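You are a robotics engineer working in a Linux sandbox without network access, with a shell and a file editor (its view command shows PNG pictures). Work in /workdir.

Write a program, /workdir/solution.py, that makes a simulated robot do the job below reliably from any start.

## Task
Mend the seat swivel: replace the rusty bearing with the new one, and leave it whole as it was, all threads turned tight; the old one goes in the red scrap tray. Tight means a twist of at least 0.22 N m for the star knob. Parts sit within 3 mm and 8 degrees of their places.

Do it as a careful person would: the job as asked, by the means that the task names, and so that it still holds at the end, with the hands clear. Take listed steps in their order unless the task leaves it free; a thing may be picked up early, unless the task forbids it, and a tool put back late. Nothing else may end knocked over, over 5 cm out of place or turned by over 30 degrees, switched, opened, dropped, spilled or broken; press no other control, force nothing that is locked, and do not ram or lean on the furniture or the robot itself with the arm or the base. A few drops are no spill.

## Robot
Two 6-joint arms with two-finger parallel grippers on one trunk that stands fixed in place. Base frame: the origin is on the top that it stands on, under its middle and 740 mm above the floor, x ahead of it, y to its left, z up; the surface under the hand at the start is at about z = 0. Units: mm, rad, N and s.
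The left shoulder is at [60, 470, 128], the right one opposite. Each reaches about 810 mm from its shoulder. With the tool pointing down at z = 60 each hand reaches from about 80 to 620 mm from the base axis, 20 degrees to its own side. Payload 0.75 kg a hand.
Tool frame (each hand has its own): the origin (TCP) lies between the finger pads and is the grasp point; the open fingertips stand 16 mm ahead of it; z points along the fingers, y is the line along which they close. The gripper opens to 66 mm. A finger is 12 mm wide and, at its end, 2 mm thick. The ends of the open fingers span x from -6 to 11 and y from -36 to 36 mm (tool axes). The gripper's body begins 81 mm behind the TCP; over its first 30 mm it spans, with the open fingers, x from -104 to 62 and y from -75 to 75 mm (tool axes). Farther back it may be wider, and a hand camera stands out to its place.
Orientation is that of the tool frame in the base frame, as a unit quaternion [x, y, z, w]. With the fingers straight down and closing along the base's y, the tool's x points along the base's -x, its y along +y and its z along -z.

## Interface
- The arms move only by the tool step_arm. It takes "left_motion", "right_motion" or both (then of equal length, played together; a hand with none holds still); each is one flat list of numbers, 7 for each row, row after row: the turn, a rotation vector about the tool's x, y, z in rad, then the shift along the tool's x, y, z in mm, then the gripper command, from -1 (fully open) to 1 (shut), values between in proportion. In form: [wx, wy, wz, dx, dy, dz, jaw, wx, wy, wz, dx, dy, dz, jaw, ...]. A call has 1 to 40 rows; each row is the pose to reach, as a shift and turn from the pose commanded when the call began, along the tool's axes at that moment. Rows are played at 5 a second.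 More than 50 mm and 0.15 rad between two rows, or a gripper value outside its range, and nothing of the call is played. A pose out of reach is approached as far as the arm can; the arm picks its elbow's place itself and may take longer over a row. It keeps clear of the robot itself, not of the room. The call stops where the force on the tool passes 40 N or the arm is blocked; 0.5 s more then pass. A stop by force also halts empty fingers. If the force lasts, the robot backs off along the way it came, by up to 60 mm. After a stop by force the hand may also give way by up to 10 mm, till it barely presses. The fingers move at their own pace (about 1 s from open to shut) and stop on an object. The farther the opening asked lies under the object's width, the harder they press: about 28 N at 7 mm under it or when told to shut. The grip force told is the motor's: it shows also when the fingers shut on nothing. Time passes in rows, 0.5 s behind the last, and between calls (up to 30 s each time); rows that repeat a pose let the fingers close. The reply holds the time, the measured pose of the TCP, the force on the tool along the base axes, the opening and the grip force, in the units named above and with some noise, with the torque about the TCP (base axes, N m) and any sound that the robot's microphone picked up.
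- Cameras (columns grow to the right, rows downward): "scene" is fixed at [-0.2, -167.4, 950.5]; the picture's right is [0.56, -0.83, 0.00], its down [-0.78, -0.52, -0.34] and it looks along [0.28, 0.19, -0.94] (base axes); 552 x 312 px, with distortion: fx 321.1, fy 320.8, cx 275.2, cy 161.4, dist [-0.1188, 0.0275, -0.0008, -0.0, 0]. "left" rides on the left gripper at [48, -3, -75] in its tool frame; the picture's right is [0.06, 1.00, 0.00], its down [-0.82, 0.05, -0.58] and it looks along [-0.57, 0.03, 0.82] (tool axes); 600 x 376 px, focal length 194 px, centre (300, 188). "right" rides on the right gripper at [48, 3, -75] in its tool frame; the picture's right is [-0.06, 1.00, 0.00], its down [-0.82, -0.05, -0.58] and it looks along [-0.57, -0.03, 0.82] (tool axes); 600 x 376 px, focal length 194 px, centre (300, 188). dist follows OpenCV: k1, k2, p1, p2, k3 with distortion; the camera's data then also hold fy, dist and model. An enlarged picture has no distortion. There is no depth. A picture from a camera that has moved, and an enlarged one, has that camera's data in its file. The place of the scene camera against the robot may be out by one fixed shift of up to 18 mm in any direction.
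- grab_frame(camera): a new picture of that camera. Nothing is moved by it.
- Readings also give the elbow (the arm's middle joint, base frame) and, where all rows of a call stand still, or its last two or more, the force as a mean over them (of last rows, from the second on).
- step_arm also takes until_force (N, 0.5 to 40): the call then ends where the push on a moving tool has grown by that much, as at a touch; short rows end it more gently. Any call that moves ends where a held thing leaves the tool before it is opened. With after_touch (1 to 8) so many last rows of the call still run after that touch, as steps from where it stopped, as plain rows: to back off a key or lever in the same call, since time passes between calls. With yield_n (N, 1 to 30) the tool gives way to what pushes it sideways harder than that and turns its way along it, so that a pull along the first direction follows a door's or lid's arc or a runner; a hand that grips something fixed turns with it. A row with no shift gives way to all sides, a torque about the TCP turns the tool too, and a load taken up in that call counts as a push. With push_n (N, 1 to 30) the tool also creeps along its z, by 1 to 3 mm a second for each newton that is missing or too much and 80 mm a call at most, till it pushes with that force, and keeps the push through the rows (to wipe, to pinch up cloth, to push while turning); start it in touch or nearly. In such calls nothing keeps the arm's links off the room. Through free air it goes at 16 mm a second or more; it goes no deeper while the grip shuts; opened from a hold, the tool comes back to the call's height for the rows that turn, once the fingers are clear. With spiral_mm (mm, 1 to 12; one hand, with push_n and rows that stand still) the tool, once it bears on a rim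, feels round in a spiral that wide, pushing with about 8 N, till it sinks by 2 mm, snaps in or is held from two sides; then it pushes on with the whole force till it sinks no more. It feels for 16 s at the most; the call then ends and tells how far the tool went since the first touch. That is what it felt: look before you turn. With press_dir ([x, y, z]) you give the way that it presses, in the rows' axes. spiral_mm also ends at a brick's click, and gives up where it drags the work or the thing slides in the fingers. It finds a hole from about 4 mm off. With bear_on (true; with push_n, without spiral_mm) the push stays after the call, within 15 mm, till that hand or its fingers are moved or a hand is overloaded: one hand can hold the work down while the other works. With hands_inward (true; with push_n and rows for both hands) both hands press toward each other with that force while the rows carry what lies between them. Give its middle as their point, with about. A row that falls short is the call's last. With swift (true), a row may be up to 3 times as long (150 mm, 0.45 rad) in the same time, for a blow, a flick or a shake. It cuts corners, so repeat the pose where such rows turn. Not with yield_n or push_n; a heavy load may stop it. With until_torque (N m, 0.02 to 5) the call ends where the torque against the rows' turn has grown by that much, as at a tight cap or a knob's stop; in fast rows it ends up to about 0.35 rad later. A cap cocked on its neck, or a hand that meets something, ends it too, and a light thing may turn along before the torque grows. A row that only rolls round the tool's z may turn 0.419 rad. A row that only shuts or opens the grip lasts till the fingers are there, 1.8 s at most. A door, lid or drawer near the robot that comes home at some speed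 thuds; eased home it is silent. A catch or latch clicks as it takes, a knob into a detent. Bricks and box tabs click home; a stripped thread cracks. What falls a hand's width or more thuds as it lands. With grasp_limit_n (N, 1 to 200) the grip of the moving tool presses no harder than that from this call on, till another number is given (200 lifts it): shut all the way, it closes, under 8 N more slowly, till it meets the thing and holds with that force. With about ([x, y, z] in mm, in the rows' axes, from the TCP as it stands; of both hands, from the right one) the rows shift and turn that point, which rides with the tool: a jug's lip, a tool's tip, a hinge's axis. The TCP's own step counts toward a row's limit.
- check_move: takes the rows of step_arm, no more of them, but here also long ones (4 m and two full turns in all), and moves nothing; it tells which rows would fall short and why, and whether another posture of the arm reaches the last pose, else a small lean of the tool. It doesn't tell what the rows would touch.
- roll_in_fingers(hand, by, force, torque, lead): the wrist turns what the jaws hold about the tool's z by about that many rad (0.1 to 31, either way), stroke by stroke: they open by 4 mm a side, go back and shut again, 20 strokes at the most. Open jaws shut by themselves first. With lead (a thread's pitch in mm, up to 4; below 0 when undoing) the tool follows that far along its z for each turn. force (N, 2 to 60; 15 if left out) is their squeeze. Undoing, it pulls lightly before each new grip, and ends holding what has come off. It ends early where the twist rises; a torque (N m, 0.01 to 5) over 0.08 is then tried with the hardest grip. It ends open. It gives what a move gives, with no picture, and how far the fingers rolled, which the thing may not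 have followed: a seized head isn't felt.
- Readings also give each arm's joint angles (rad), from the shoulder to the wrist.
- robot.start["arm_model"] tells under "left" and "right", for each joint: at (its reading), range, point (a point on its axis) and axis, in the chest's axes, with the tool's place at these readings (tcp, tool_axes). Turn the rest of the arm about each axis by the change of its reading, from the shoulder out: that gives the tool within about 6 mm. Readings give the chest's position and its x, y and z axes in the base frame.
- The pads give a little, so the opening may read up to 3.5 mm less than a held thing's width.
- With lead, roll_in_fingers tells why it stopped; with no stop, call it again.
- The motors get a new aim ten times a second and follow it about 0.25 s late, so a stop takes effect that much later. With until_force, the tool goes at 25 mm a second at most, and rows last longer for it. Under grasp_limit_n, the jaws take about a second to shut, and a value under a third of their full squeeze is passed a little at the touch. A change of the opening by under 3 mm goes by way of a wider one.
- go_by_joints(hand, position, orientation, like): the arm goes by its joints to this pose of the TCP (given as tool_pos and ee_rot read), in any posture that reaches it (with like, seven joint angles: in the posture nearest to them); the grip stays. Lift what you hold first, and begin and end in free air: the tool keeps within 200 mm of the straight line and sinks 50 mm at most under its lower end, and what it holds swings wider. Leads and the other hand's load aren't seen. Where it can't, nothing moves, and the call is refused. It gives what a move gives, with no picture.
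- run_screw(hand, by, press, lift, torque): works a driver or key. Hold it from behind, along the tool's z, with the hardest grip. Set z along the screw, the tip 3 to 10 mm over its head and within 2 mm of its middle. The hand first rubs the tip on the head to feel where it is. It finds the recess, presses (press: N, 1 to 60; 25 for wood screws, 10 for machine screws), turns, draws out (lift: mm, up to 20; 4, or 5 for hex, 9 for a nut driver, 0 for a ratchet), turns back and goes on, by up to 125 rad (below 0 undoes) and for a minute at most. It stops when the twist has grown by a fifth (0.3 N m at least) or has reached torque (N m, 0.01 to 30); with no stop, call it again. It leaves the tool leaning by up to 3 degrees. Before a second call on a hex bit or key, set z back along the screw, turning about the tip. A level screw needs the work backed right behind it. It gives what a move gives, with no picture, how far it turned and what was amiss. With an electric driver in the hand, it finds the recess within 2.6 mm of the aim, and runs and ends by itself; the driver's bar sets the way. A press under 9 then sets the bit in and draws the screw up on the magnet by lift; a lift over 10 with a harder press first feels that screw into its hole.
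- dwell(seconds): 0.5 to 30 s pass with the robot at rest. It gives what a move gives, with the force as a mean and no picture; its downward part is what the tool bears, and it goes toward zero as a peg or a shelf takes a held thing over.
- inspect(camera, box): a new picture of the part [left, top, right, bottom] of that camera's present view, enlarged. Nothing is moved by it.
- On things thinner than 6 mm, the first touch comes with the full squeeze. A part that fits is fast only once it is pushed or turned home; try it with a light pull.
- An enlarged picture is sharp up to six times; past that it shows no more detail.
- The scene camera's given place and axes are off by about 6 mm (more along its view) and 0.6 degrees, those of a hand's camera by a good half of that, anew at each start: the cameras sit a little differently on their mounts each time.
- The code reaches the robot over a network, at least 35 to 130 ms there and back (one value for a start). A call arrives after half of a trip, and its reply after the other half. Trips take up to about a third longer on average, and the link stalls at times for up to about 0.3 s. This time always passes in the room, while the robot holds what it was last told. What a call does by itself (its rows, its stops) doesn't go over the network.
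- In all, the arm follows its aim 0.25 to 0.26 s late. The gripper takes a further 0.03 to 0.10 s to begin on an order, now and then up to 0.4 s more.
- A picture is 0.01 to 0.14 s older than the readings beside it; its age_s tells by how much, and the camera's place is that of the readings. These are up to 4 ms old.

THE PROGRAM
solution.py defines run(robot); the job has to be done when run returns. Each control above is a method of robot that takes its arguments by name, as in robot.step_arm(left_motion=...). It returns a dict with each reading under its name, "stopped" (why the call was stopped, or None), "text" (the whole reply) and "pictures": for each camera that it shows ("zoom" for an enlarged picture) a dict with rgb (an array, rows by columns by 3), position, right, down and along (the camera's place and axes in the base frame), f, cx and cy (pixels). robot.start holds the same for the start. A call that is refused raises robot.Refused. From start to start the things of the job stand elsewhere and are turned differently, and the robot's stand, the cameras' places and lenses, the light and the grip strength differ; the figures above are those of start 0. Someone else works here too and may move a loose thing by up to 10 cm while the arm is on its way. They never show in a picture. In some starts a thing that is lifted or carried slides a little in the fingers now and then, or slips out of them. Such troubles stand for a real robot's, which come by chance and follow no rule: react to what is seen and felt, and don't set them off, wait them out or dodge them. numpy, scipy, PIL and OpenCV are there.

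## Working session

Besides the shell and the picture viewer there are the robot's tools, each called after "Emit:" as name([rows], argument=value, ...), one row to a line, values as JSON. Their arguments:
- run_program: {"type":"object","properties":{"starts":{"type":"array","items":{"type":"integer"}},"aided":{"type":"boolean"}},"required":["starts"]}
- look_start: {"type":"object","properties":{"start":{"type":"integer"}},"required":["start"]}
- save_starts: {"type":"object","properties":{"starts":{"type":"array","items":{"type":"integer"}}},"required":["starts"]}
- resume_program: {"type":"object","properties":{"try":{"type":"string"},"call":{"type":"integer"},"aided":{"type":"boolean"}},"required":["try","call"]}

Start 0 reads:
time: 0.0
left_tool_pos: [269.7, 101.9, 303.7]
left_ee_rot: [0.003, 1.0, 0.006, -0.003]
left_contact_force: [0.4, -0.1, 0.3]
left_wrist_torque: [0.02, 0.02, 0.0]
left_grip_width: 65.9
left_gripper_force: 0.1
left_joint angles: [1.052, 0.302, 0.0, 0.906, 0.0, 1.948, 1.047]
left_elbow: [132.1, 343.0, 397.3]
right_tool_pos: [300.2, -185.9, 284.4]
right_ee_rot: [-0.002, 1.0, -0.005, -0.005]
right_contact_force: [-0.9, 1.0, -0.2]
right_wrist_torque: [-0.02, -0.02, -0.01]
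right_grip_width: 65.9
right_gripper_force: 0.1
right_joint angles: [0.867, 0.072, 0.0, 1.293, 0.002, 1.791, 0.864]
right_elbow: [112.0, -407.8, 423.0]
chest position: [-0.0, -0.1, 128.2]
chest axes: [[1.0, 0.0, 0.0], [0.0, 1.0, 0.0], [0.0, 0.0, 1.0]]
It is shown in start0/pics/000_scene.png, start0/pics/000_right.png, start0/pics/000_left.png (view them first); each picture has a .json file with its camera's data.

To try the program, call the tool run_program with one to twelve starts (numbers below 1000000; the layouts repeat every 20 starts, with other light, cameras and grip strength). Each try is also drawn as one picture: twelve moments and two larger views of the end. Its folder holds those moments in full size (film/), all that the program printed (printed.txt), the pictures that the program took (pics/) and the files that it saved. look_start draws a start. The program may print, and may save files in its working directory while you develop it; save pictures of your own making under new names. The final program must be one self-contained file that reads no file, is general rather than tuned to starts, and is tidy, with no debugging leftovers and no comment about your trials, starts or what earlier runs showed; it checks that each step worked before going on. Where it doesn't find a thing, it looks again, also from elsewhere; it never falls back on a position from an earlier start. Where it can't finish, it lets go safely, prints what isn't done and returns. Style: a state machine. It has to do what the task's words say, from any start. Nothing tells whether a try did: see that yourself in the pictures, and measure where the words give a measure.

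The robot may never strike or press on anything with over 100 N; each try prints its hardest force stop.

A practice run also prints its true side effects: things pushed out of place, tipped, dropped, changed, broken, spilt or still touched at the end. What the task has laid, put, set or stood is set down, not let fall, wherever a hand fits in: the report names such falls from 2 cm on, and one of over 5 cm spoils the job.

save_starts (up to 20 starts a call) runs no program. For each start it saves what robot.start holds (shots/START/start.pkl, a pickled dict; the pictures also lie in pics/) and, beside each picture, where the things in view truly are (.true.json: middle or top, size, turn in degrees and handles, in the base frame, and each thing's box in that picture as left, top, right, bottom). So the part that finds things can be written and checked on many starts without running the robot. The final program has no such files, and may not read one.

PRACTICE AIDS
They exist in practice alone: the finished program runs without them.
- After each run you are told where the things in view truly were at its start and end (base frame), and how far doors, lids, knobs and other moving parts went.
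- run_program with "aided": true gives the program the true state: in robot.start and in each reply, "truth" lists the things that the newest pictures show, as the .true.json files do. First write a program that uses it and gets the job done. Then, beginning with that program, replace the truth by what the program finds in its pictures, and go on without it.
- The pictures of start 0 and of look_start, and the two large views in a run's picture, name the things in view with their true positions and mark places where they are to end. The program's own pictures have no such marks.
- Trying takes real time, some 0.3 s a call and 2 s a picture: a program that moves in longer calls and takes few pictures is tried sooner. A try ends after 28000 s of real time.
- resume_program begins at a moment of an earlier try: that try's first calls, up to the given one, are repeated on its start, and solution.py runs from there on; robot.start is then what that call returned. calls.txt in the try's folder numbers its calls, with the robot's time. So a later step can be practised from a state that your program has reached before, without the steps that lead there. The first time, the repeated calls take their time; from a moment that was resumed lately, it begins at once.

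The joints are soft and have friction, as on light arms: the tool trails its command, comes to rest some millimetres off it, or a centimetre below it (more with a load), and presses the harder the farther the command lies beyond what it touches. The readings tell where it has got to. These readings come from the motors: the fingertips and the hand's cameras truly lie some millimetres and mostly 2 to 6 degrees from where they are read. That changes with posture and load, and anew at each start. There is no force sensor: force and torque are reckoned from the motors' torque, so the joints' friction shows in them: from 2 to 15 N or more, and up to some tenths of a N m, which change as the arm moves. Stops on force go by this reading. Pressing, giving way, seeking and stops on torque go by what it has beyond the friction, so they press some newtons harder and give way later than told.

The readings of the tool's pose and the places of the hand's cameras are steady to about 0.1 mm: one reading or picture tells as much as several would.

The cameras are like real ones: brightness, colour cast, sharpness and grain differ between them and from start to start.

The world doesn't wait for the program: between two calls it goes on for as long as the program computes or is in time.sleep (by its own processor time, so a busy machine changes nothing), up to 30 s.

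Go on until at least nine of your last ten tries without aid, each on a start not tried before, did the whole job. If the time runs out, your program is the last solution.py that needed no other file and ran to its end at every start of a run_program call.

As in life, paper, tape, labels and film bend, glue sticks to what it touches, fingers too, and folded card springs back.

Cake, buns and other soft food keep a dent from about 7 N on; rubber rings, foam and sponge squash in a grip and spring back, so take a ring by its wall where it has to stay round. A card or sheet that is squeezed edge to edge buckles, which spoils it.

```bash
cd /workdir; ls -laR . | head -50; nproc; free -g; python3 -c "import cv2, numpy, scipy; print(cv2.__version__, numpy.__version__, scipy.__version__)"; cat start0/pics/*.json
```

```text
.:
total 16
drwxr-xr-x  4 agent agent 4096 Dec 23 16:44 .
drwxr-xr-x 22 root  root  4096 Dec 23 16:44 ..
drwxr-xr-x  2 agent agent 4096 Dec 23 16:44 pics
drwxr-xr-x  3 agent agent 4096 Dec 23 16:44 start0

./pics:
total 8
drwxr-xr-x 2 agent agent 4096 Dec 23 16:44 .
drwxr-xr-x 4 agent agent 4096 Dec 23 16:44 ..

./start0:
total 12
drwxr-xr-x 3 agent agent 4096 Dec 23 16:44 .
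drwxr-xr-x 4 agent agent 4096 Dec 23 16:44 ..
drwxr-xr-x 2 agent agent 4096 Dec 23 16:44 pics

./start0/pics:
total 824
drwxr-xr-x 2 agent agent   4096 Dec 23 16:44 .
drwxr-xr-x 3 agent agent   4096 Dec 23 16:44 ..
-rw-r--r-- 1 agent agent    194 Jan  1  1970 000_left.json
-rw-r--r-- 1 agent agent 271601 Jan  1  1970 000_left.png
-rw-r--r-- 1 agent agent    195 Jan  1  1970 000_right.json
-rw-r--r-- 1 agent agent 293817 Jan  1  1970 000_right.png
-rw-r--r-- 1 agent agent    271 Jan  1  1970 000_scene.json
-rw-r--r-- 1 agent agent 251716 Jan  1  1970 000_scene.png
2
               total        used        free      shared  buff/cache   available
Mem:               3           0           3           0           0           3
Swap:              0           0           0
4.12.0 2.3.5 1.16.1
{"position": [222.0, 98.8, 377.9], "right": [-0.0543, 0.9984, 0.0125], "down": [0.8194, 0.0374, 0.5719], "along": [0.5705, 0.0413, -0.8202], "f": 194.4, "cx": 300.0, "cy": 188.0, "age_s": 0.025}{"position": [252.0, -182.9, 358.8], "right": [0.0567, 0.9983, -0.01], "down": [0.8213, -0.0409, 0.569], "along": [0.5677, -0.0405, -0.8222], "f": 194.4, "cx": 300.0, "cy": 188.0, "age_s": 0.031}{"position": [-0.2, -167.4, 950.5], "right": [0.5569, -0.8306, 0.0], "down": [-0.7818, -0.5242, -0.3376], "along": [0.2804, 0.188, -0.9413], "f": 321.1, "cx": 275.2, "cy": 161.4, "fy": 320.8, "dist": [-0.1188, 0.0275, -0.0008, -0.0, 0], "model": "radial", "age_s": 0.026}
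```

View /workdir/start0/pics/000_scene.png

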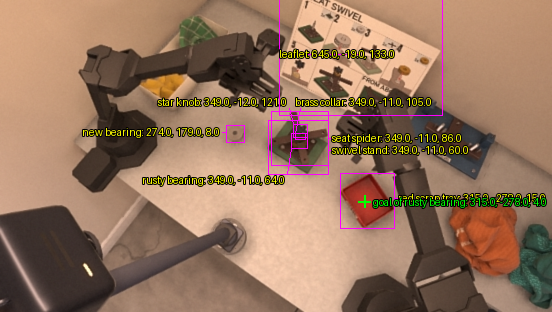

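View /workdir/start0/pics/000_right.png

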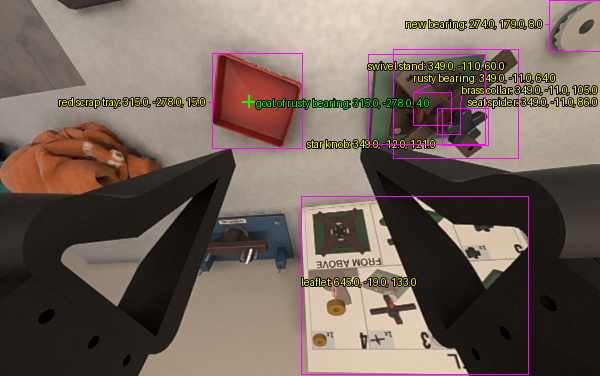

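View /workdir/start0/pics/000_left.png

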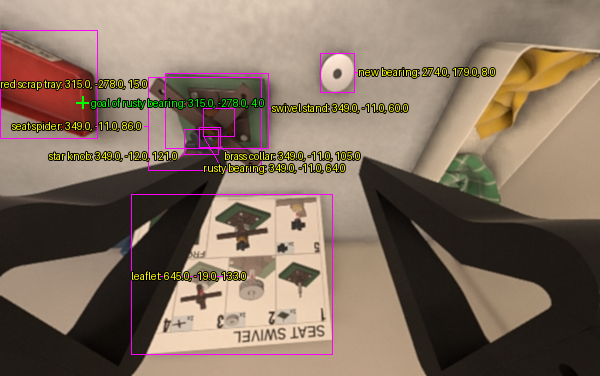

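Emit:
save_starts(starts=[0,1,2,3,4,5,6,7,8,9,10,11,12,13,14,15,16,17,18,19])

```text
shots/0: start.pkl, pics/000_scene.true.json, pics/000_right.true.json, pics/000_left.true.json
shots/1: start.pkl, pics/000_scene.true.json, pics/000_right.true.json, pics/000_left.true.json
shots/2: start.pkl, pics/000_scene.true.json, pics/000_right.true.json, pics/000_left.true.json
shots/3: start.pkl, pics/000_scene.true.json, pics/000_right.true.json, pics/000_left.true.json
shots/4: start.pkl, pics/000_scene.true.json, pics/000_right.true.json, pics/000_left.true.json
shots/5: start.pkl, pics/000_scene.true.json, pics/000_right.true.json, pics/000_left.true.json
shots/6: start.pkl, pics/000_scene.true.json, pics/000_right.true.json, pics/000_left.true.json
shots/7: start.pkl, pics/000_scene.true.json, pics/000_right.true.json, pics/000_left.true.json
shots/8: start.pkl, pics/000_scene.true.json, pics/000_right.true.json, pics/000_left.true.json
shots/9: start.pkl, pics/000_scene.true.json, pics/000_right.true.json, pics/000_left.true.json
shots/10: start.pkl, pics/000_scene.true.json, pics/000_right.true.json, pics/000_left.true.json
shots/11: start.pkl, pics/000_scene.true.json, pics/000_right.true.json, pics/000_left.true.json
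shots/12: start.pkl, pics/000_scene.true.json, pics/000_right.true.json, pics/000_left.true.json
shots/13: start.pkl, pics/000_scene.true.json, pics/000_right.true.json, pics/000_left.true.json
shots/14: start.pkl, pics/000_scene.true.json, pics/000_right.true.json, pics/000_left.true.json
shots/15: start.pkl, pics/000_scene.true.json, pics/000_right.true.json, pics/000_left.true.json
shots/16: start.pkl, pics/000_scene.true.json, pics/000_right.true.json, pics/000_left.true.json
shots/17: start.pkl, pics/000_scene.true.json, pics/000_right.true.json, pics/000_left.true.json
shots/18: start.pkl, pics/000_scene.true.json, pics/000_right.true.json, pics/000_left.true.json
shots/19: start.pkl, pics/000_scene.true.json, pics/000_right.true.json, pics/000_left.true.json
```

```bash
cd /workdir; cat shots/0/pics/000_scene.true.json; echo; ls -la shots/0 shots/0/pics; python3 -c "
import pickle
s=pickle.load(open('shots/0/start.pkl','rb'))
for k,v in s.items():
    if k=='pictures':
        for c,p in v.items(): print(c,{a:(b if a!='rgb' else b.shape) for a,b in p.items()})
    else: print(k,v)
"
```

```text
{"time_s": 0.0, "things": [{"name": "new bearing", "centre": [274.0, 179.0, 8.0], "size": [52.0, 52.0, 16.0], "yaw": -180.0, "tilt": 0, "foot_top_z": [0.0, 16.0], "box": [226, 125, 244, 142]}, {"name": "seat spider", "centre": [349.0, -11.0, 86.0], "size": [136.0, 136.0, 28.0], "yaw": -90.0, "tilt": 0, "foot_top_z": [72.0, 100.0], "box": [271, 111, 328, 165]}, {"name": "brass collar", "centre": [349.0, -11.0, 105.0], "size": [30.0, 30.0, 9.0], "yaw": -90.0, "tilt": 0, "foot_top_z": [101.0, 110.0], "box": [295, 133, 305, 139]}, {"name": "star knob", "centre": [349.0, -12.0, 121.0], "size": [39.0, 41.0, 24.0], "yaw": -90.0, "tilt": 0, "foot_top_z": [109.0, 133.0], "box": [293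, 124, 307, 137]}, {"name": "rusty bearing", "centre": [349.0, -11.0, 64.0], "size": [52.0, 52.0, 16.0], "yaw": -90.0, "tilt": 0, "foot_top_z": [56.0, 72.0], "box": [291, 133, 307, 148]}, {"name": "scrap", "top": [315.0, -278.0, 4.0], "size": [124.0, 104.0], "yaw": -117.0}, {"name": "red scrap tray", "centre": [315.0, -278.0, 15.0], "size": [130.0, 110.0, 30.0], "yaw": -117.0, "tilt": 0, "foot_top_z": [0.0, 30.0], "box": [340, 173, 394, 228]}, {"name": "swivel stand", "centre": [349.0, -11.0, 60.0], "size": [150.0, 120.0, 121.0], "yaw": -90.0, "tilt": 0, "foot_top_z": [0.0, 121.0], "box": [268, 120, 328, 174]}, {"name": "leaflet", "centre": [645.0, -19.0, 133.0], "size": [420.0, 193.0, 265.0], "yaw": -88.0, "tilt": 0, "foot_top_z": [0.0, 265.0], "box": [279, -12, 442, 115]}]}
shots/0:
total 1844
drwxr-xr-x  3 agent agent    4096 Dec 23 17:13 .
drwxr-xr-x 22 agent agent    4096 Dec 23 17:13 ..
drwxr-xr-x  2 agent agent    4096 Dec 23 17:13 pics
-rw-r--r--  1 agent agent 1875083 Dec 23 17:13 start.pkl

shots/0/pics:
total 828
drwxr-xr-x 2 agent agent   4096 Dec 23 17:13 .
drwxr-xr-x 3 agent agent   4096 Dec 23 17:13 ..
-rw-r--r-- 1 agent agent    194 Jan  1  1970 000_left.json
-rw-r--r-- 1 agent agent 268187 Jan  1  1970 000_left.png
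-rw-r--r-- 1 agent agent   1460 Jan  1  1970 000_left.true.json
-rw-r--r-- 1 agent agent    195 Jan  1  1970 000_right.json
-rw-r--r-- 1 agent agent 293141 Jan  1  1970 000_right.png
-rw-r--r-- 1 agent agent   1461 Jan  1  1970 000_right.true.json
-rw-r--r-- 1 agent agent    271 Jan  1  1970 000_scene.json
-rw-r--r-- 1 agent agent 248459 Jan  1  1970 000_scene.png
-rw-r--r-- 1 agent agent   1468 Jan  1  1970 000_scene.true.json
stopped None
text time: 0.0
left_tool_pos: [269.7, 101.9, 303.7]
left_ee_rot: [0.003, 1.0, 0.006, -0.003]
left_contact_force: [0.4, -0.1, 0.3]
left_wrist_torque: [0.02, 0.02, 0.0]
left_grip_width: 65.9
left_gripper_force: 0.1
left_joint angles: [1.052, 0.302, 0.0, 0.906, 0.0, 1.948, 1.047]
left_elbow: [132.1, 343.0, 397.3]
right_tool_pos: [300.2, -185.9, 284.4]
right_ee_rot: [-0.002, 1.0, -0.005, -0.005]
right_contact_force: [-0.9, 1.0, -0.2]
right_wrist_torque: [-0.02, -0.02, -0.01]
right_grip_width: 65.9
right_gripper_force: 0.1
right_joint angles: [0.867, 0.072, 0.0, 1.293, 0.002, 1.791, 0.864]
right_elbow: [112.0, -407.8, 423.0]
chest position: [-0.0, -0.1, 128.2]
chest axes: [[1.0, 0.0, 0.0], [0.0, 1.0, 0.0], [0.0, 0.0, 1.0]]
time 0.0
left_tool_pos [269.7, 101.9, 303.7]
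left_ee_rot [0.003, 1.0, 0.006, -0.003]
left_contact_force [0.4, -0.1, 0.3]
left_wrist_torque [0.02, 0.02, 0.0]
left_grip_width 65.9
left_gripper_force 0.1
left_joint angles [1.052, 0.302, 0.0, 0.906, 0.0, 1.948, 1.047]
left_elbow [132.1, 343.0, 397.3]
right_tool_pos [300.2, -185.9, 284.4]
right_ee_rot [-0.002, 1.0, -0.005, -0.005]
right_contact_force [-0.9, 1.0, -0.2]
right_wrist_torque [-0.02, -0.02, -0.01]
right_grip_width 65.9
right_gripper_force 0.1
right_joint angles [0.867, 0.072, 0.0, 1.293, 0.002, 1.791, 0.864]
right_elbow [112.0, -407.8, 423.0]
chest position [-0.0, -0.1, 128.2]
chest axes [[1.0, 0.0, 0.0], [0.0, 1.0, 0.0], [0.0, 0.0, 1.0]]
scene {'position': array([-2.000e-01, -1.674e+02,  9.505e+02]), 'right': array([ 0.5569, -0.8306,  0.    ]), 'down': array([-0.7818, -0.5242, -0.3376]), 'along': array([ 0.2804,  0.188 , -0.9413]), 'f': 321.1, 'cx': 275.2, 'cy': 161.4, 'fy': 320.8, 'dist': array([-0.1188,  0.0275, -0.0008, -0.    ,  0.    ]), 'model': 'radial', 'age_s': 0.026, 'rgb': (312, 552, 3)}
right {'position': array([ 252. , -182.9,  358.8]), 'right': array([ 0.0567,  0.9983, -0.01  ]), 'down': array([ 0.8213, -0.0409,  0.569 ]), 'along': array([ 0.5677, -0.0405, -0.8222]), 'f': 194.4, 'cx': 300.0, 'cy': 188.0, 'age_s': 0.031, 'rgb': (376, 600, 3)}
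left {'position': array([222. ,  98.8, 377.9]), 'right': array([-0.0543,  0.9984,  0.0125]), 'down': array([0.8194, 0.0374, 0.5719]), 'along': array([ 0.5705,  0.0413, -0.8202]), 'f': 194.4, 'cx': 300.0, 'cy': 188.0, 'age_s': 0.025, 'rgb': (376, 600, 3)}
arm_model {'left': {'at': [1.05296, 0.30124, 0.0, 0.90635, 0.00017, 1.94761, 1.04755], 'range': [[-3.05433, 3.05433], [-1.81514, 1.22173], [0.0, 0.0], [0.03491, 3.10669], [-3.05433, 3.05433], [-1.8326, 2.19911], [-3.05433, 3.05433]], 'point': [[60.0, 470.0, -48.0], [60.0, 470.0, 0.0], [60.0, 470.0, 0.0], [132.2, 343.3, 268.9], [224.7, 180.8, 339.9], [271.0, 99.6, 375.4], [270.3, 100.8, 270.7]], 'axis': [[0.0, 0.0, -1.0], [0.8689, 0.495, 0.0], [0.0, 0.0, 0.0], [0.8689, 0.495, 0.0], [-0.4627, 0.8122, -0.3553], [0.8689, 0.495, -0.0002], [0.0069, -0.0118, 0.9999]], 'slides': [False, False, False, False, False, False, False], 'tcp': [269.7, 101.9, 175.7], 'tool_axes': [[-1.0, 0.0047, 0.0062], [0.0048, 0.9999, 0.0118], [-0.0061, 0.0118, -0.9999]]}, 'right': {'at': [0.86813, 0.07226, 0.0, 1.29364, 0.00157, 1.79001, 0.86341], 'range': [[-3.05433, 3.05433], [-1.81514, 1.22173], [0.0, 0.0], [0.03491, 3.10669], [-3.05433, 3.05433], [-1.8326, 2.19911], [-3.05433, 3.05433]], 'point': [[60.0, -470.0, -48.0], [60.0, -470.0, 0.0], [60.0, -470.0, 0.0], [112.4, -408.2, 295.0], [238.9, -258.7, 335.7], [302.2, -184.0, 356.0], [301.1, -185.0, 251.3]], 'axis': [[0.0, 0.0, 1.0], [-0.7631, 0.6462, 0.0], [0.0, 0.0, 0.0], [-0.7631, 0.6462, 0.0], [0.6327, 0.7472, 0.2035], [-0.7633, 0.646, 0.0016], [-0.0104, -0.0098, -0.9999]], 'slides': [False, False, False, False, False, False, False], 'tcp': [300.2, -186.0, 156.3], 'tool_axes': [[-0.9999, -0.0042, 0.0097], [-0.0043, 0.9999, -0.0098], [-0.0096, -0.0098, -0.9999]]}}
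```

```bash
cd /workdir; python3 -c "
import pickle,json
for i in range(20):
    t=json.load(open(f'shots/{i}/pics/000_scene.true.json'))['things']
    s=pickle.load(open(f'shots/{i}/start.pkl','rb'))
    print('---',i, s['left_tool_pos'], s['right_tool_pos'], s['pictures']['scene']['position'], s['pictures']['scene']['along'], s['chest position'], s['pictures']['left']['f'],s['pictures']['right']['f'])
    for x in t:
        print('   ',x['name'],x.get('centre',x.get('top')),x['size'],x['yaw'],x.get('foot_top_z'))
"
mkdir -p v; python3 -c "
import pickle,numpy as np
from PIL import Image
for g in range(2):
  ims=[pickle.load(open(f'shots/{i}/start.pkl','rb'))['pictures']['scene']['rgb'] for i in range(g*10,g*10+10)]
  ims+= [ims[0]*0]*2
  Image.fromarray(np.vstack([np.hstack(ims[r*3:r*3+3]) for r in range(4)])).save(f'v/scenes{g}.png')
"
```

```text
--- 0 [269.7, 101.9, 303.7] [300.2, -185.9, 284.4] [-2.000e-01 -1.674e+02  9.505e+02] [ 0.2804  0.188  -0.9413] [-0.0, -0.1, 128.2] 194.4 194.4
    new bearing [274.0, 179.0, 8.0] [52.0, 52.0, 16.0] -180.0 [0.0, 16.0]
    seat spider [349.0, -11.0, 86.0] [136.0, 136.0, 28.0] -90.0 [72.0, 100.0]
    brass collar [349.0, -11.0, 105.0] [30.0, 30.0, 9.0] -90.0 [101.0, 110.0]
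    star knob [349.0, -12.0, 121.0] [39.0, 41.0, 24.0] -90.0 [109.0, 133.0]
    rusty bearing [349.0, -11.0, 64.0] [52.0, 52.0, 16.0] -90.0 [56.0, 72.0]
    scrap [315.0, -278.0, 4.0] [124.0, 104.0] -117.0 None
    red scrap tray [315.0, -278.0, 15.0] [130.0, 110.0, 30.0] -117.0 [0.0, 30.0]
    swivel stand [349.0, -11.0, 60.0] [150.0, 120.0, 121.0] -90.0 [0.0, 121.0]
    leaflet [645.0, -19.0, 133.0] [420.0, 193.0, 265.0] -88.0 [0.0, 265.0]
--- 1 [274.4, 88.9, 283.4] [325.4, -136.9, 283.7] [ 122.2 -681.9  661.5] [ 0.2197  0.7315 -0.6455] [-0.0, -0.0, 127.9] 194.4 194.4
    new bearing [434.0, 145.0, 8.0] [52.0, 52.0, 16.0] -83.0 [0.0, 16.0]
    seat spider [349.0, -11.0, 86.0] [136.0, 136.0, 28.0] -90.0 [72.0, 100.0]
    brass collar [349.0, -11.0, 105.0] [30.0, 30.0, 9.0] -90.0 [101.0, 110.0]
    star knob [349.0, -12.0, 121.0] [39.0, 41.0, 24.0] -90.0 [109.0, 133.0]
    rusty bearing [349.0, -11.0, 64.0] [52.0, 52.0, 16.0] -90.0 [56.0, 72.0]
    scrap [368.0, -249.0, 4.0] [124.0, 104.0] -93.0 None
    swivel stand [349.0, -11.0, 60.0] [150.0, 120.0, 121.0] -90.0 [0.0, 121.0]
    red scrap tray [368.0, -249.0, 15.0] [130.0, 110.0, 30.0] -93.0 [0.0, 30.0]
    leaflet [639.0, 8.0, 133.0] [420.0, 193.0, 265.0] -89.0 [0.0, 265.0]
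--- 2 [281.9, 60.3, 282.8] [310.2, -168.4, 284.3] [  98.4 -128.4 1024.6] [ 0.1598  0.1502 -0.9757] [0.1, -0.0, 127.9] 194.4 194.4
    new bearing [216.0, 119.0, 8.0] [52.0, 52.0, 16.0] 134.0 [0.0, 16.0]
    seat spider [349.0, -11.0, 86.0] [136.0, 136.0, 28.0] -90.0 [72.0, 100.0]
    brass collar [349.0, -11.0, 105.0] [30.0, 30.0, 9.0] -90.0 [101.0, 110.0]
    star knob [349.0, -12.0, 121.0] [39.0, 41.0, 24.0] -90.0 [109.0, 133.0]
    rusty bearing [349.0, -11.0, 64.0] [52.0, 52.0, 16.0] -90.0 [56.0, 72.0]
    scrap [334.0, -232.0, 4.0] [124.0, 104.0] -107.0 None
    swivel stand [349.0, -11.0, 60.0] [150.0, 120.0, 121.0] -90.0 [0.0, 121.0]
    red scrap tray [334.0, -232.0, 15.0] [130.0, 110.0, 30.0] -107.0 [0.0, 30.0]
    leaflet [616.0, 7.0, 133.0] [420.0, 193.0, 265.0] -89.0 [0.0, 265.0]
--- 3 [325.6, 137.8, 283.1] [315.1, -159.3, 283.3] [-145.2  360.1  743.4] [ 0.5206 -0.5284 -0.6707] [-0.1, 0.0, 128.0] 194.4 194.4
    new bearing [429.0, 223.0, 8.0] [52.0, 52.0, 16.0] -4.0 [0.0, 16.0]
    seat spider [349.0, -11.0, 86.0] [136.0, 136.0, 28.0] -90.0 [72.0, 100.0]
    brass collar [349.0, -11.0, 105.0] [30.0, 30.0, 9.0] -90.0 [101.0, 110.0]
    star knob [349.0, -12.0, 121.0] [39.0, 41.0, 24.0] -90.0 [109.0, 133.0]
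    rusty bearing [349.0, -11.0, 64.0] [52.0, 52.0, 16.0] -90.0 [56.0, 72.0]
    scrap [316.0, -256.0, 4.0] [124.0, 104.0] -65.0 None
    red scrap tray [316.0, -256.0, 15.0] [130.0, 110.0, 30.0] -65.0 [0.0, 30.0]
    swivel stand [349.0, -11.0, 60.0] [150.0, 120.0, 121.0] -90.0 [0.0, 121.0]
    leaflet [631.0, 23.0, 133.0] [420.0, 193.0, 265.0] -88.0 [0.0, 265.0]Traceback (most recent call last):
  File "<string>", line 8, in <module>
    print('   ',x['name'],x.get('centre',x.get('top')),x['size'],x['yaw'],x.get('foot_top_z'))
                                                       ~^^^^^^^^
KeyError: 'size'
```

View /workdir/v/scenes0.png

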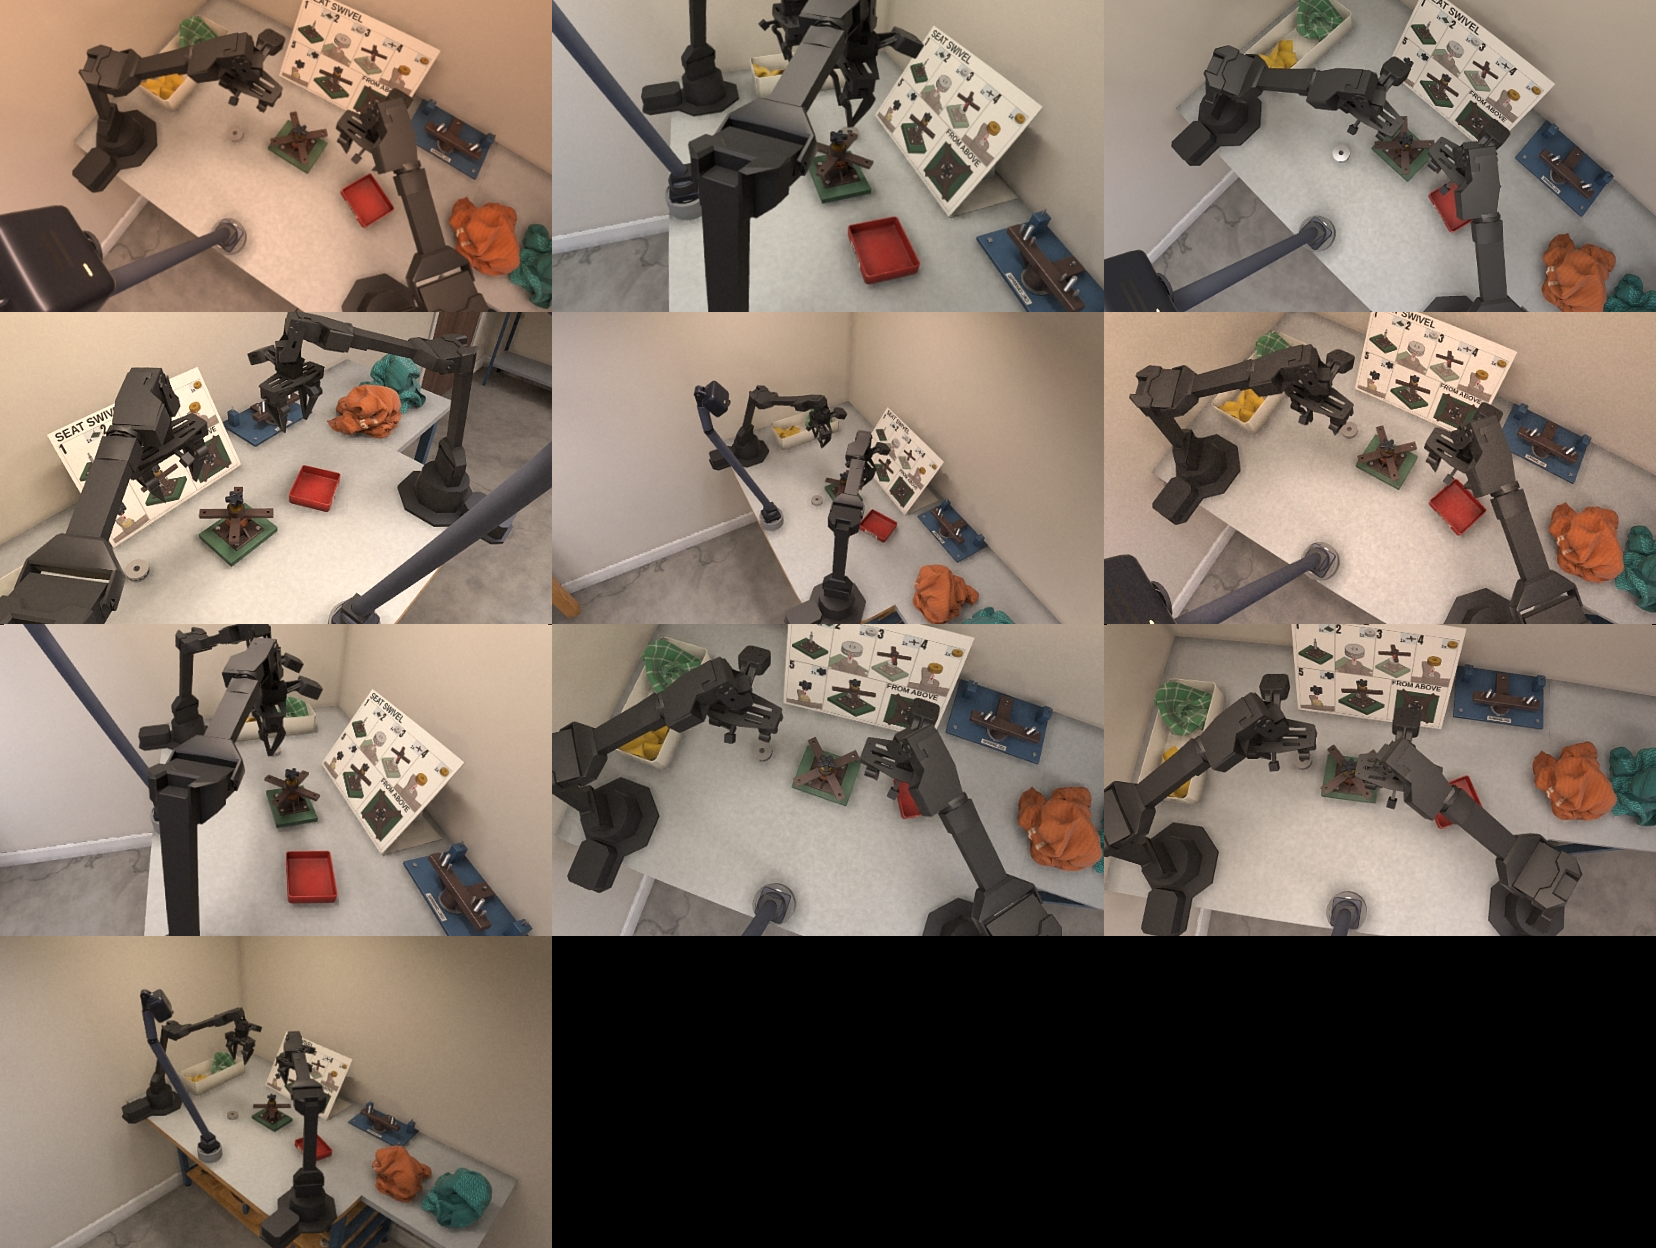

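View /workdir/v/scenes1.png

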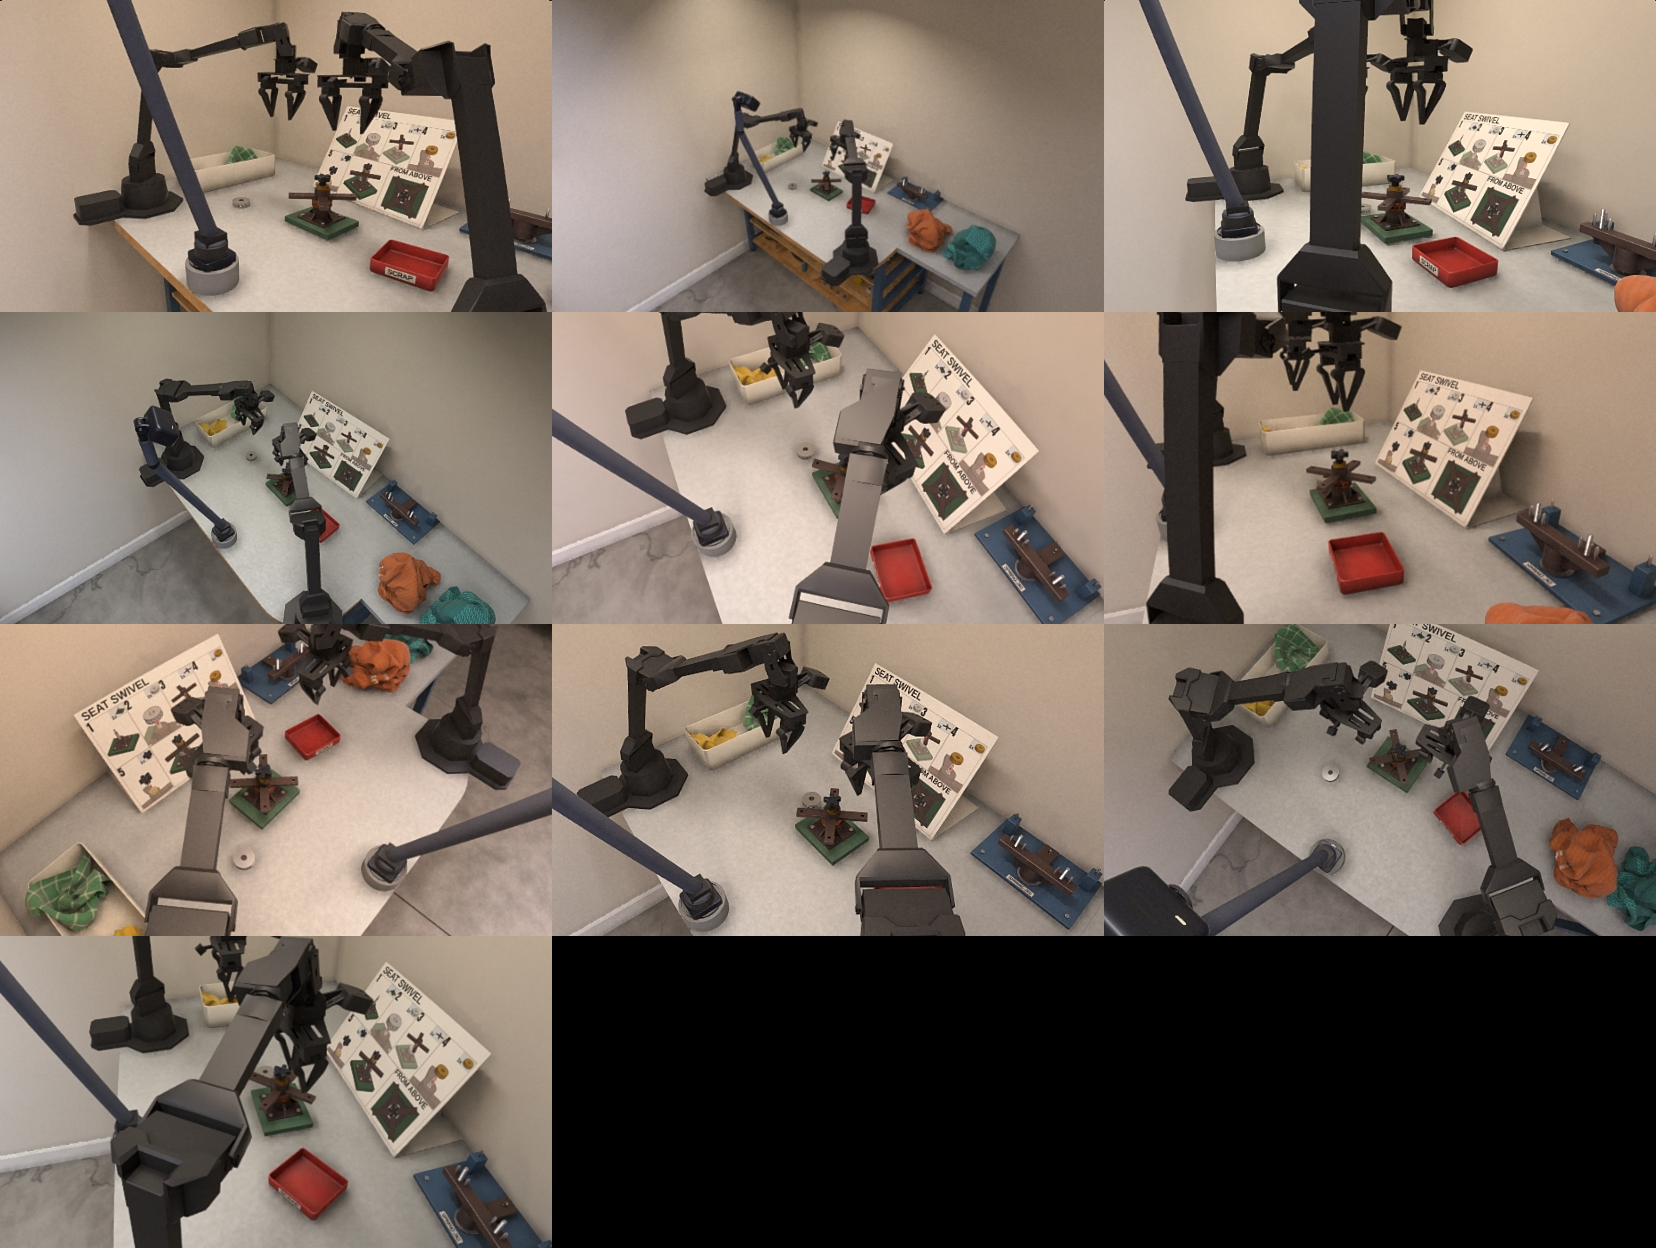

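```bash
cd /workdir; python3 -c "
import pickle,json
for i in range(20):
    d={}
    for c in ('scene','left','right'):
        for x in json.load(open(f'shots/{i}/pics/000_{c}.true.json'))['things']:
            if x['name'] not in d or 'size' in x: d[x['name']]=x
    s=pickle.load(open(f'shots/{i}/start.pkl','rb'))
    print(i, s['left_tool_pos'], s['right_tool_pos'], s['chest position'], s['pictures']['left']['f'],s['pictures']['right']['f'], s['pictures']['left']['rgb'].shape, s['pictures']['scene']['rgb'].shape)
    print('    ',[(k[:9],x.get('centre',x.get('top')),x.get('yaw')) for k,x in d.items() if k in ('new bearing','swivel stand','seat spider','red scrap tray','leaflet')], [k for k in d if 'size' not in d[k]], len(d))
"
python3 -c "
import pickle,numpy as np
from PIL import Image
for c in ('left','right'):
  ims=[pickle.load(open(f'shots/{i}/start.pkl','rb'))['pictures'][c]['rgb'] for i in range(12)]
  Image.fromarray(np.vstack([np.hstack(ims[r*3:r*3+3]) for r in range(4)])).save(f'v/{c}.png')
"; cat shots/4/pics/000_scene.true.json
```

```text
0 [269.7, 101.9, 303.7] [300.2, -185.9, 284.4] [-0.0, -0.1, 128.2] 194.4 194.4 (376, 600, 3) (312, 552, 3)
     [('new beari', [274.0, 179.0, 8.0], -180.0), ('seat spid', [349.0, -11.0, 86.0], -90.0), ('red scrap', [315.0, -278.0, 15.0], -117.0), ('swivel st', [349.0, -11.0, 60.0], -90.0), ('leaflet', [645.0, -19.0, 133.0], -88.0)] [] 9
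1 [274.4, 88.9, 283.4] [325.4, -136.9, 283.7] [-0.0, -0.0, 127.9] 194.4 194.4 (376, 600, 3) (312, 552, 3)
     [('new beari', [434.0, 145.0, 8.0], -83.0), ('seat spid', [349.0, -11.0, 86.0], -90.0), ('swivel st', [349.0, -11.0, 60.0], -90.0), ('red scrap', [368.0, -249.0, 15.0], -93.0), ('leaflet', [639.0, 8.0, 133.0], -89.0)] [] 9
2 [281.9, 60.3, 282.8] [310.2, -168.4, 284.3] [0.1, -0.0, 127.9] 194.4 194.4 (376, 600, 3) (312, 552, 3)
     [('new beari', [216.0, 119.0, 8.0], 134.0), ('seat spid', [349.0, -11.0, 86.0], -90.0), ('swivel st', [349.0, -11.0, 60.0], -90.0), ('red scrap', [334.0, -232.0, 15.0], -107.0), ('leaflet', [616.0, 7.0, 133.0], -89.0)] [] 9
3 [325.6, 137.8, 283.1] [315.1, -159.3, 283.3] [-0.1, 0.0, 128.0] 194.4 194.4 (376, 600, 3) (312, 552, 3)
     [('new beari', [429.0, 223.0, 8.0], -4.0), ('seat spid', [349.0, -11.0, 86.0], -90.0), ('red scrap', [316.0, -256.0, 15.0], -65.0), ('swivel st', [349.0, -11.0, 60.0], -90.0), ('leaflet', [631.0, 23.0, 133.0], -88.0)] ['yellow duster'] 11
4 [275.9, 85.0, 283.3] [308.7, -171.1, 284.0] [-0.1, -0.0, 127.9] 194.4 194.4 (376, 600, 3) (312, 552, 3)
     [('new beari', [225.0, 12.0, 8.0], 80.0), ('seat spid', [349.0, -11.0, 86.0], -90.0), ('swivel st', [349.0, -11.0, 60.0], -90.0), ('red scrap', [387.0, -242.0, 15.0], -64.0), ('leaflet', [628.0, -35.0, 133.0], -91.0)] [] 9
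5 [266.4, 110.2, 283.2] [294.5, -194.8, 284.1] [0.1, -0.1, 128.1] 194.4 194.4 (376, 600, 3) (312, 552, 3)
     [('new beari', [384.0, 144.0, 8.0], 165.0), ('seat spid', [349.0, -11.0, 86.0], -90.0), ('red scrap', [325.0, -257.0, 15.0], -110.0), ('swivel st', [349.0, -11.0, 60.0], -90.0), ('leaflet', [633.0, 6.0, 133.0], -87.0)] [] 9
6 [274.3, 89.2, 283.4] [273.7, -92.1, 283.3] [-0.0, -0.0, 127.9] 194.4 194.4 (376, 600, 3) (312, 552, 3)
     [('new beari', [363.0, 293.0, 8.0], -117.0), ('seat spid', [349.0, -11.0, 86.0], -90.0), ('swivel st', [349.0, -11.0, 60.0], -90.0), ('red scrap', [330.0, -266.0, 15.0], -102.0), ('leaflet', [617.0, -23.0, 133.0], -87.0)] [] 9
7 [323.6, 140.6, 283.4] [316.6, -156.2, 283.7] [-0.1, 0.0, 128.0] 194.4 194.4 (376, 600, 3) (312, 552, 3)
     [('new beari', [356.0, 173.0, 8.0], -56.0), ('seat spid', [349.0, -11.0, 86.0], -90.0), ('red scrap', [384.0, -261.0, 15.0], -60.0), ('swivel st', [349.0, -11.0, 60.0], -90.0), ('leaflet', [619.0, -30.0, 133.0], -85.0)] ['yellow duster'] 11
8 [316.9, 156.1, 283.5] [276.6, -81.9, 283.1] [-0.1, 0.1, 128.0] 194.4 194.4 (376, 600, 3) (312, 552, 3)
     [('new beari', [385.0, 183.0, 8.0], -11.0), ('seat spid', [349.0, 39.0, 86.0], -90.0), ('swivel st', [349.0, 39.0, 60.0], -90.0), ('red scrap', [318.0, -246.0, 15.0], -62.0), ('leaflet', [629.0, 14.0, 133.0], -91.0)] [] 9
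9 [271.7, 98.5, 305.7] [306.8, -174.2, 284.2] [0.0, -0.1, 128.0] 194.4 194.4 (376, 600, 3) (312, 552, 3)
     [('new beari', [239.0, 138.0, 8.0], -140.0), ('seat spid', [349.0, -11.0, 86.0], -90.0), ('red scrap', [318.0, -282.0, 15.0], -109.0), ('swivel st', [349.0, -11.0, 60.0], -90.0), ('leaflet', [624.0, 12.0, 133.0], -92.0)] [] 9
10 [314.7, 160.8, 284.0] [277.2, -78.6, 282.8] [-0.1, 0.0, 128.0] 194.4 194.4 (376, 600, 3) (312, 552, 3)
     [('new beari', [278.0, 287.0, 8.0], 125.0), ('seat spid', [349.0, 39.0, 86.0], -90.0), ('swivel st', [349.0, 39.0, 60.0], -90.0), ('red scrap', [317.0, -230.0, 15.0], -79.0), ('leaflet', [629.0, 45.0, 133.0], -96.0)] [] 9
11 [269.1, 103.5, 283.4] [323.6, -141.7, 283.9] [-0.1, 0.2, 128.1] 194.4 194.4 (376, 600, 3) (312, 552, 3)
     [('new beari', [246.0, 164.0, 8.0], -126.0), ('seat spid', [349.0, -11.0, 86.0], -90.0), ('swivel st', [349.0, -11.0, 60.0], -90.0), ('red scrap', [382.0, -239.0, 15.0], -74.0), ('leaflet', [622.0, -9.0, 133.0], -91.0)] [] 9
12 [271.5, 95.8, 283.4] [307.9, -172.6, 284.3] [-0.0, -0.1, 128.1] 194.4 194.4 (376, 600, 3) (312, 552, 3)
     [('new beari', [326.0, 144.0, 8.0], -174.0), ('seat spid', [349.0, -11.0, 86.0], -90.0), ('red scrap', [364.0, -230.0, 15.0], -88.0), ('swivel st', [349.0, -11.0, 60.0], -90.0), ('leaflet', [614.0, -15.0, 133.0], -95.0)] [] 9
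13 [287.3, 206.6, 284.0] [283.0, -58.4, 283.0] [-0.2, -0.2, 128.0] 194.4 194.4 (376, 600, 3) (312, 552, 3)
     [('new beari', [338.0, 290.0, 8.0], 170.0), ('seat spid', [349.0, 39.0, 86.0], -90.0), ('swivel st', [349.0, 39.0, 60.0], -90.0), ('red scrap', [336.0, -190.0, 15.0], -87.0), ('leaflet', [625.0, 29.0, 133.0], -84.0)] ['yellow duster', 'green cloth'] 12
14 [270.2, 101.0, 283.5] [302.0, -183.1, 307.6] [0.0, 0.0, 128.0] 194.4 194.4 (376, 600, 3) (312, 552, 3)
     [('new beari', [309.0, 146.0, 8.0], 9.0), ('seat spid', [349.0, -11.0, 86.0], -90.0), ('swivel st', [349.0, -11.0, 60.0], -90.0), ('red scrap', [354.0, -272.0, 15.0], -105.0), ('leaflet', [623.0, -42.0, 133.0], -96.0)] [] 9
15 [277.2, 78.1, 283.5] [321.3, -145.9, 283.5] [-0.1, 0.2, 128.0] 194.4 194.4 (376, 600, 3) (312, 552, 3)
     [('new beari', [348.0, 132.0, 8.0], -168.0), ('seat spid', [349.0, -11.0, 86.0], -90.0), ('swivel st', [349.0, -11.0, 60.0], -90.0), ('red scrap', [317.0, -261.0, 15.0], -96.0), ('leaflet', [631.0, 1.0, 133.0], -84.0)] [] 9
16 [305.5, 177.2, 283.9] [323.6, -140.4, 282.9] [-0.1, -0.1, 127.9] 194.4 194.4 (376, 600, 3) (312, 552, 3)
     [('new beari', [266.0, 201.0, 8.0], 63.0), ('seat spid', [349.0, 39.0, 86.0], -90.0), ('red scrap', [384.0, -204.0, 15.0], -103.0), ('swivel st', [349.0, 39.0, 60.0], -90.0), ('leaflet', [636.0, 77.0, 133.0], -94.0)] ['yellow duster'] 11
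17 [276.9, 80.3, 283.4] [314.6, -160.2, 283.6] [0.0, 0.0, 128.2] 194.4 194.4 (376, 600, 3) (312, 552, 3)
     [('new beari', [380.0, 110.0, 8.0], 98.0), ('seat spid', [349.0, -11.0, 86.0], -90.0), ('swivel st', [349.0, -11.0, 60.0], -90.0), ('red scrap', [371.0, -252.0, 15.0], -76.0), ('leaflet', [637.0, 17.0, 133.0], -94.0)] [] 9
18 [274.7, 87.9, 283.2] [322.2, -144.0, 283.5] [-0.0, 0.1, 128.1] 194.4 194.4 (376, 600, 3) (312, 552, 3)
     [('new beari', [210.0, 144.0, 8.0], -44.0), ('seat spid', [349.0, -11.0, 86.0], -90.0), ('swivel st', [349.0, -11.0, 60.0], -90.0), ('red scrap', [316.0, -258.0, 15.0], -108.0), ('leaflet', [614.0, -6.0, 133.0], -84.0)] [] 9
19 [257.2, 131.6, 309.3] [318.3, -152.4, 283.4] [0.0, -0.1, 127.9] 194.4 194.4 (376, 600, 3) (312, 552, 3)
     [('new beari', [345.0, 180.0, 8.0], -180.0), ('seat spid', [349.0, 39.0, 86.0], -90.0), ('red scrap', [343.0, -190.0, 15.0], -60.0), ('swivel st', [349.0, 39.0, 60.0], -90.0), ('leaflet', [645.0, 44.0, 133.0], -88.0)] [] 9
{"time_s": 0.0, "things": [{"name": "new bearing", "centre": [225.0, 12.0, 8.0], "size": [52.0, 52.0, 16.0], "yaw": 80.0, "tilt": 0, "foot_top_z": [0.0, 16.0], "box": [259, 183, 271, 194]}, {"name": "seat spider", "centre": [349.0, -11.0, 86.0], "size": [136.0, 136.0, 28.0], "yaw": -90.0, "tilt": 0, "foot_top_z": [72.0, 100.0], "box": [273, 158, 311, 185]}, {"name": "brass collar", "centre": [349.0, -11.0, 105.0], "size": [30.0, 30.0, 9.0], "yaw": -90.0, "tilt": 0, "foot_top_z": [101.0, 110.0]}, {"name": "star knob", "centre": [349.0, -12.0, 121.0], "size": [39.0, 41.0, 24.0], "yaw": -90.0, "tilt": 0, "foot_top_z": [109.0, 133.0], "box": [288, 160, 296, 169]}, {"name": "rusty bearing", "centre": [349.0, -11.0, 64.0], "size": [52.0, 52.0, 16.0], "yaw": -90.0, "tilt": 0, "foot_top_z": [56.0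, 72.0]}, {"name": "scrap", "top": [387.0, -242.0, 4.0], "size": [124.0, 104.0], "yaw": -64.0}, {"name": "swivel stand", "centre": [349.0, -11.0, 60.0], "size": [150.0, 120.0, 121.0], "yaw": -90.0, "tilt": 0, "foot_top_z": [0.0, 121.0], "box": [273, 171, 311, 189]}, {"name": "red scrap tray", "centre": [387.0, -242.0, 15.0], "size": [130.0, 110.0, 30.0], "yaw": -64.0, "tilt": 0, "foot_top_z": [0.0, 30.0], "box": [307, 197, 346, 231]}, {"name": "leaflet", "centre": [628.0, -35.0, 133.0], "size": [420.0, 193.0, 265.0], "yaw": -91.0, "tilt": 0, "foot_top_z": [0.0, 265.0], "box": [315, 95, 392, 203]}]}
```

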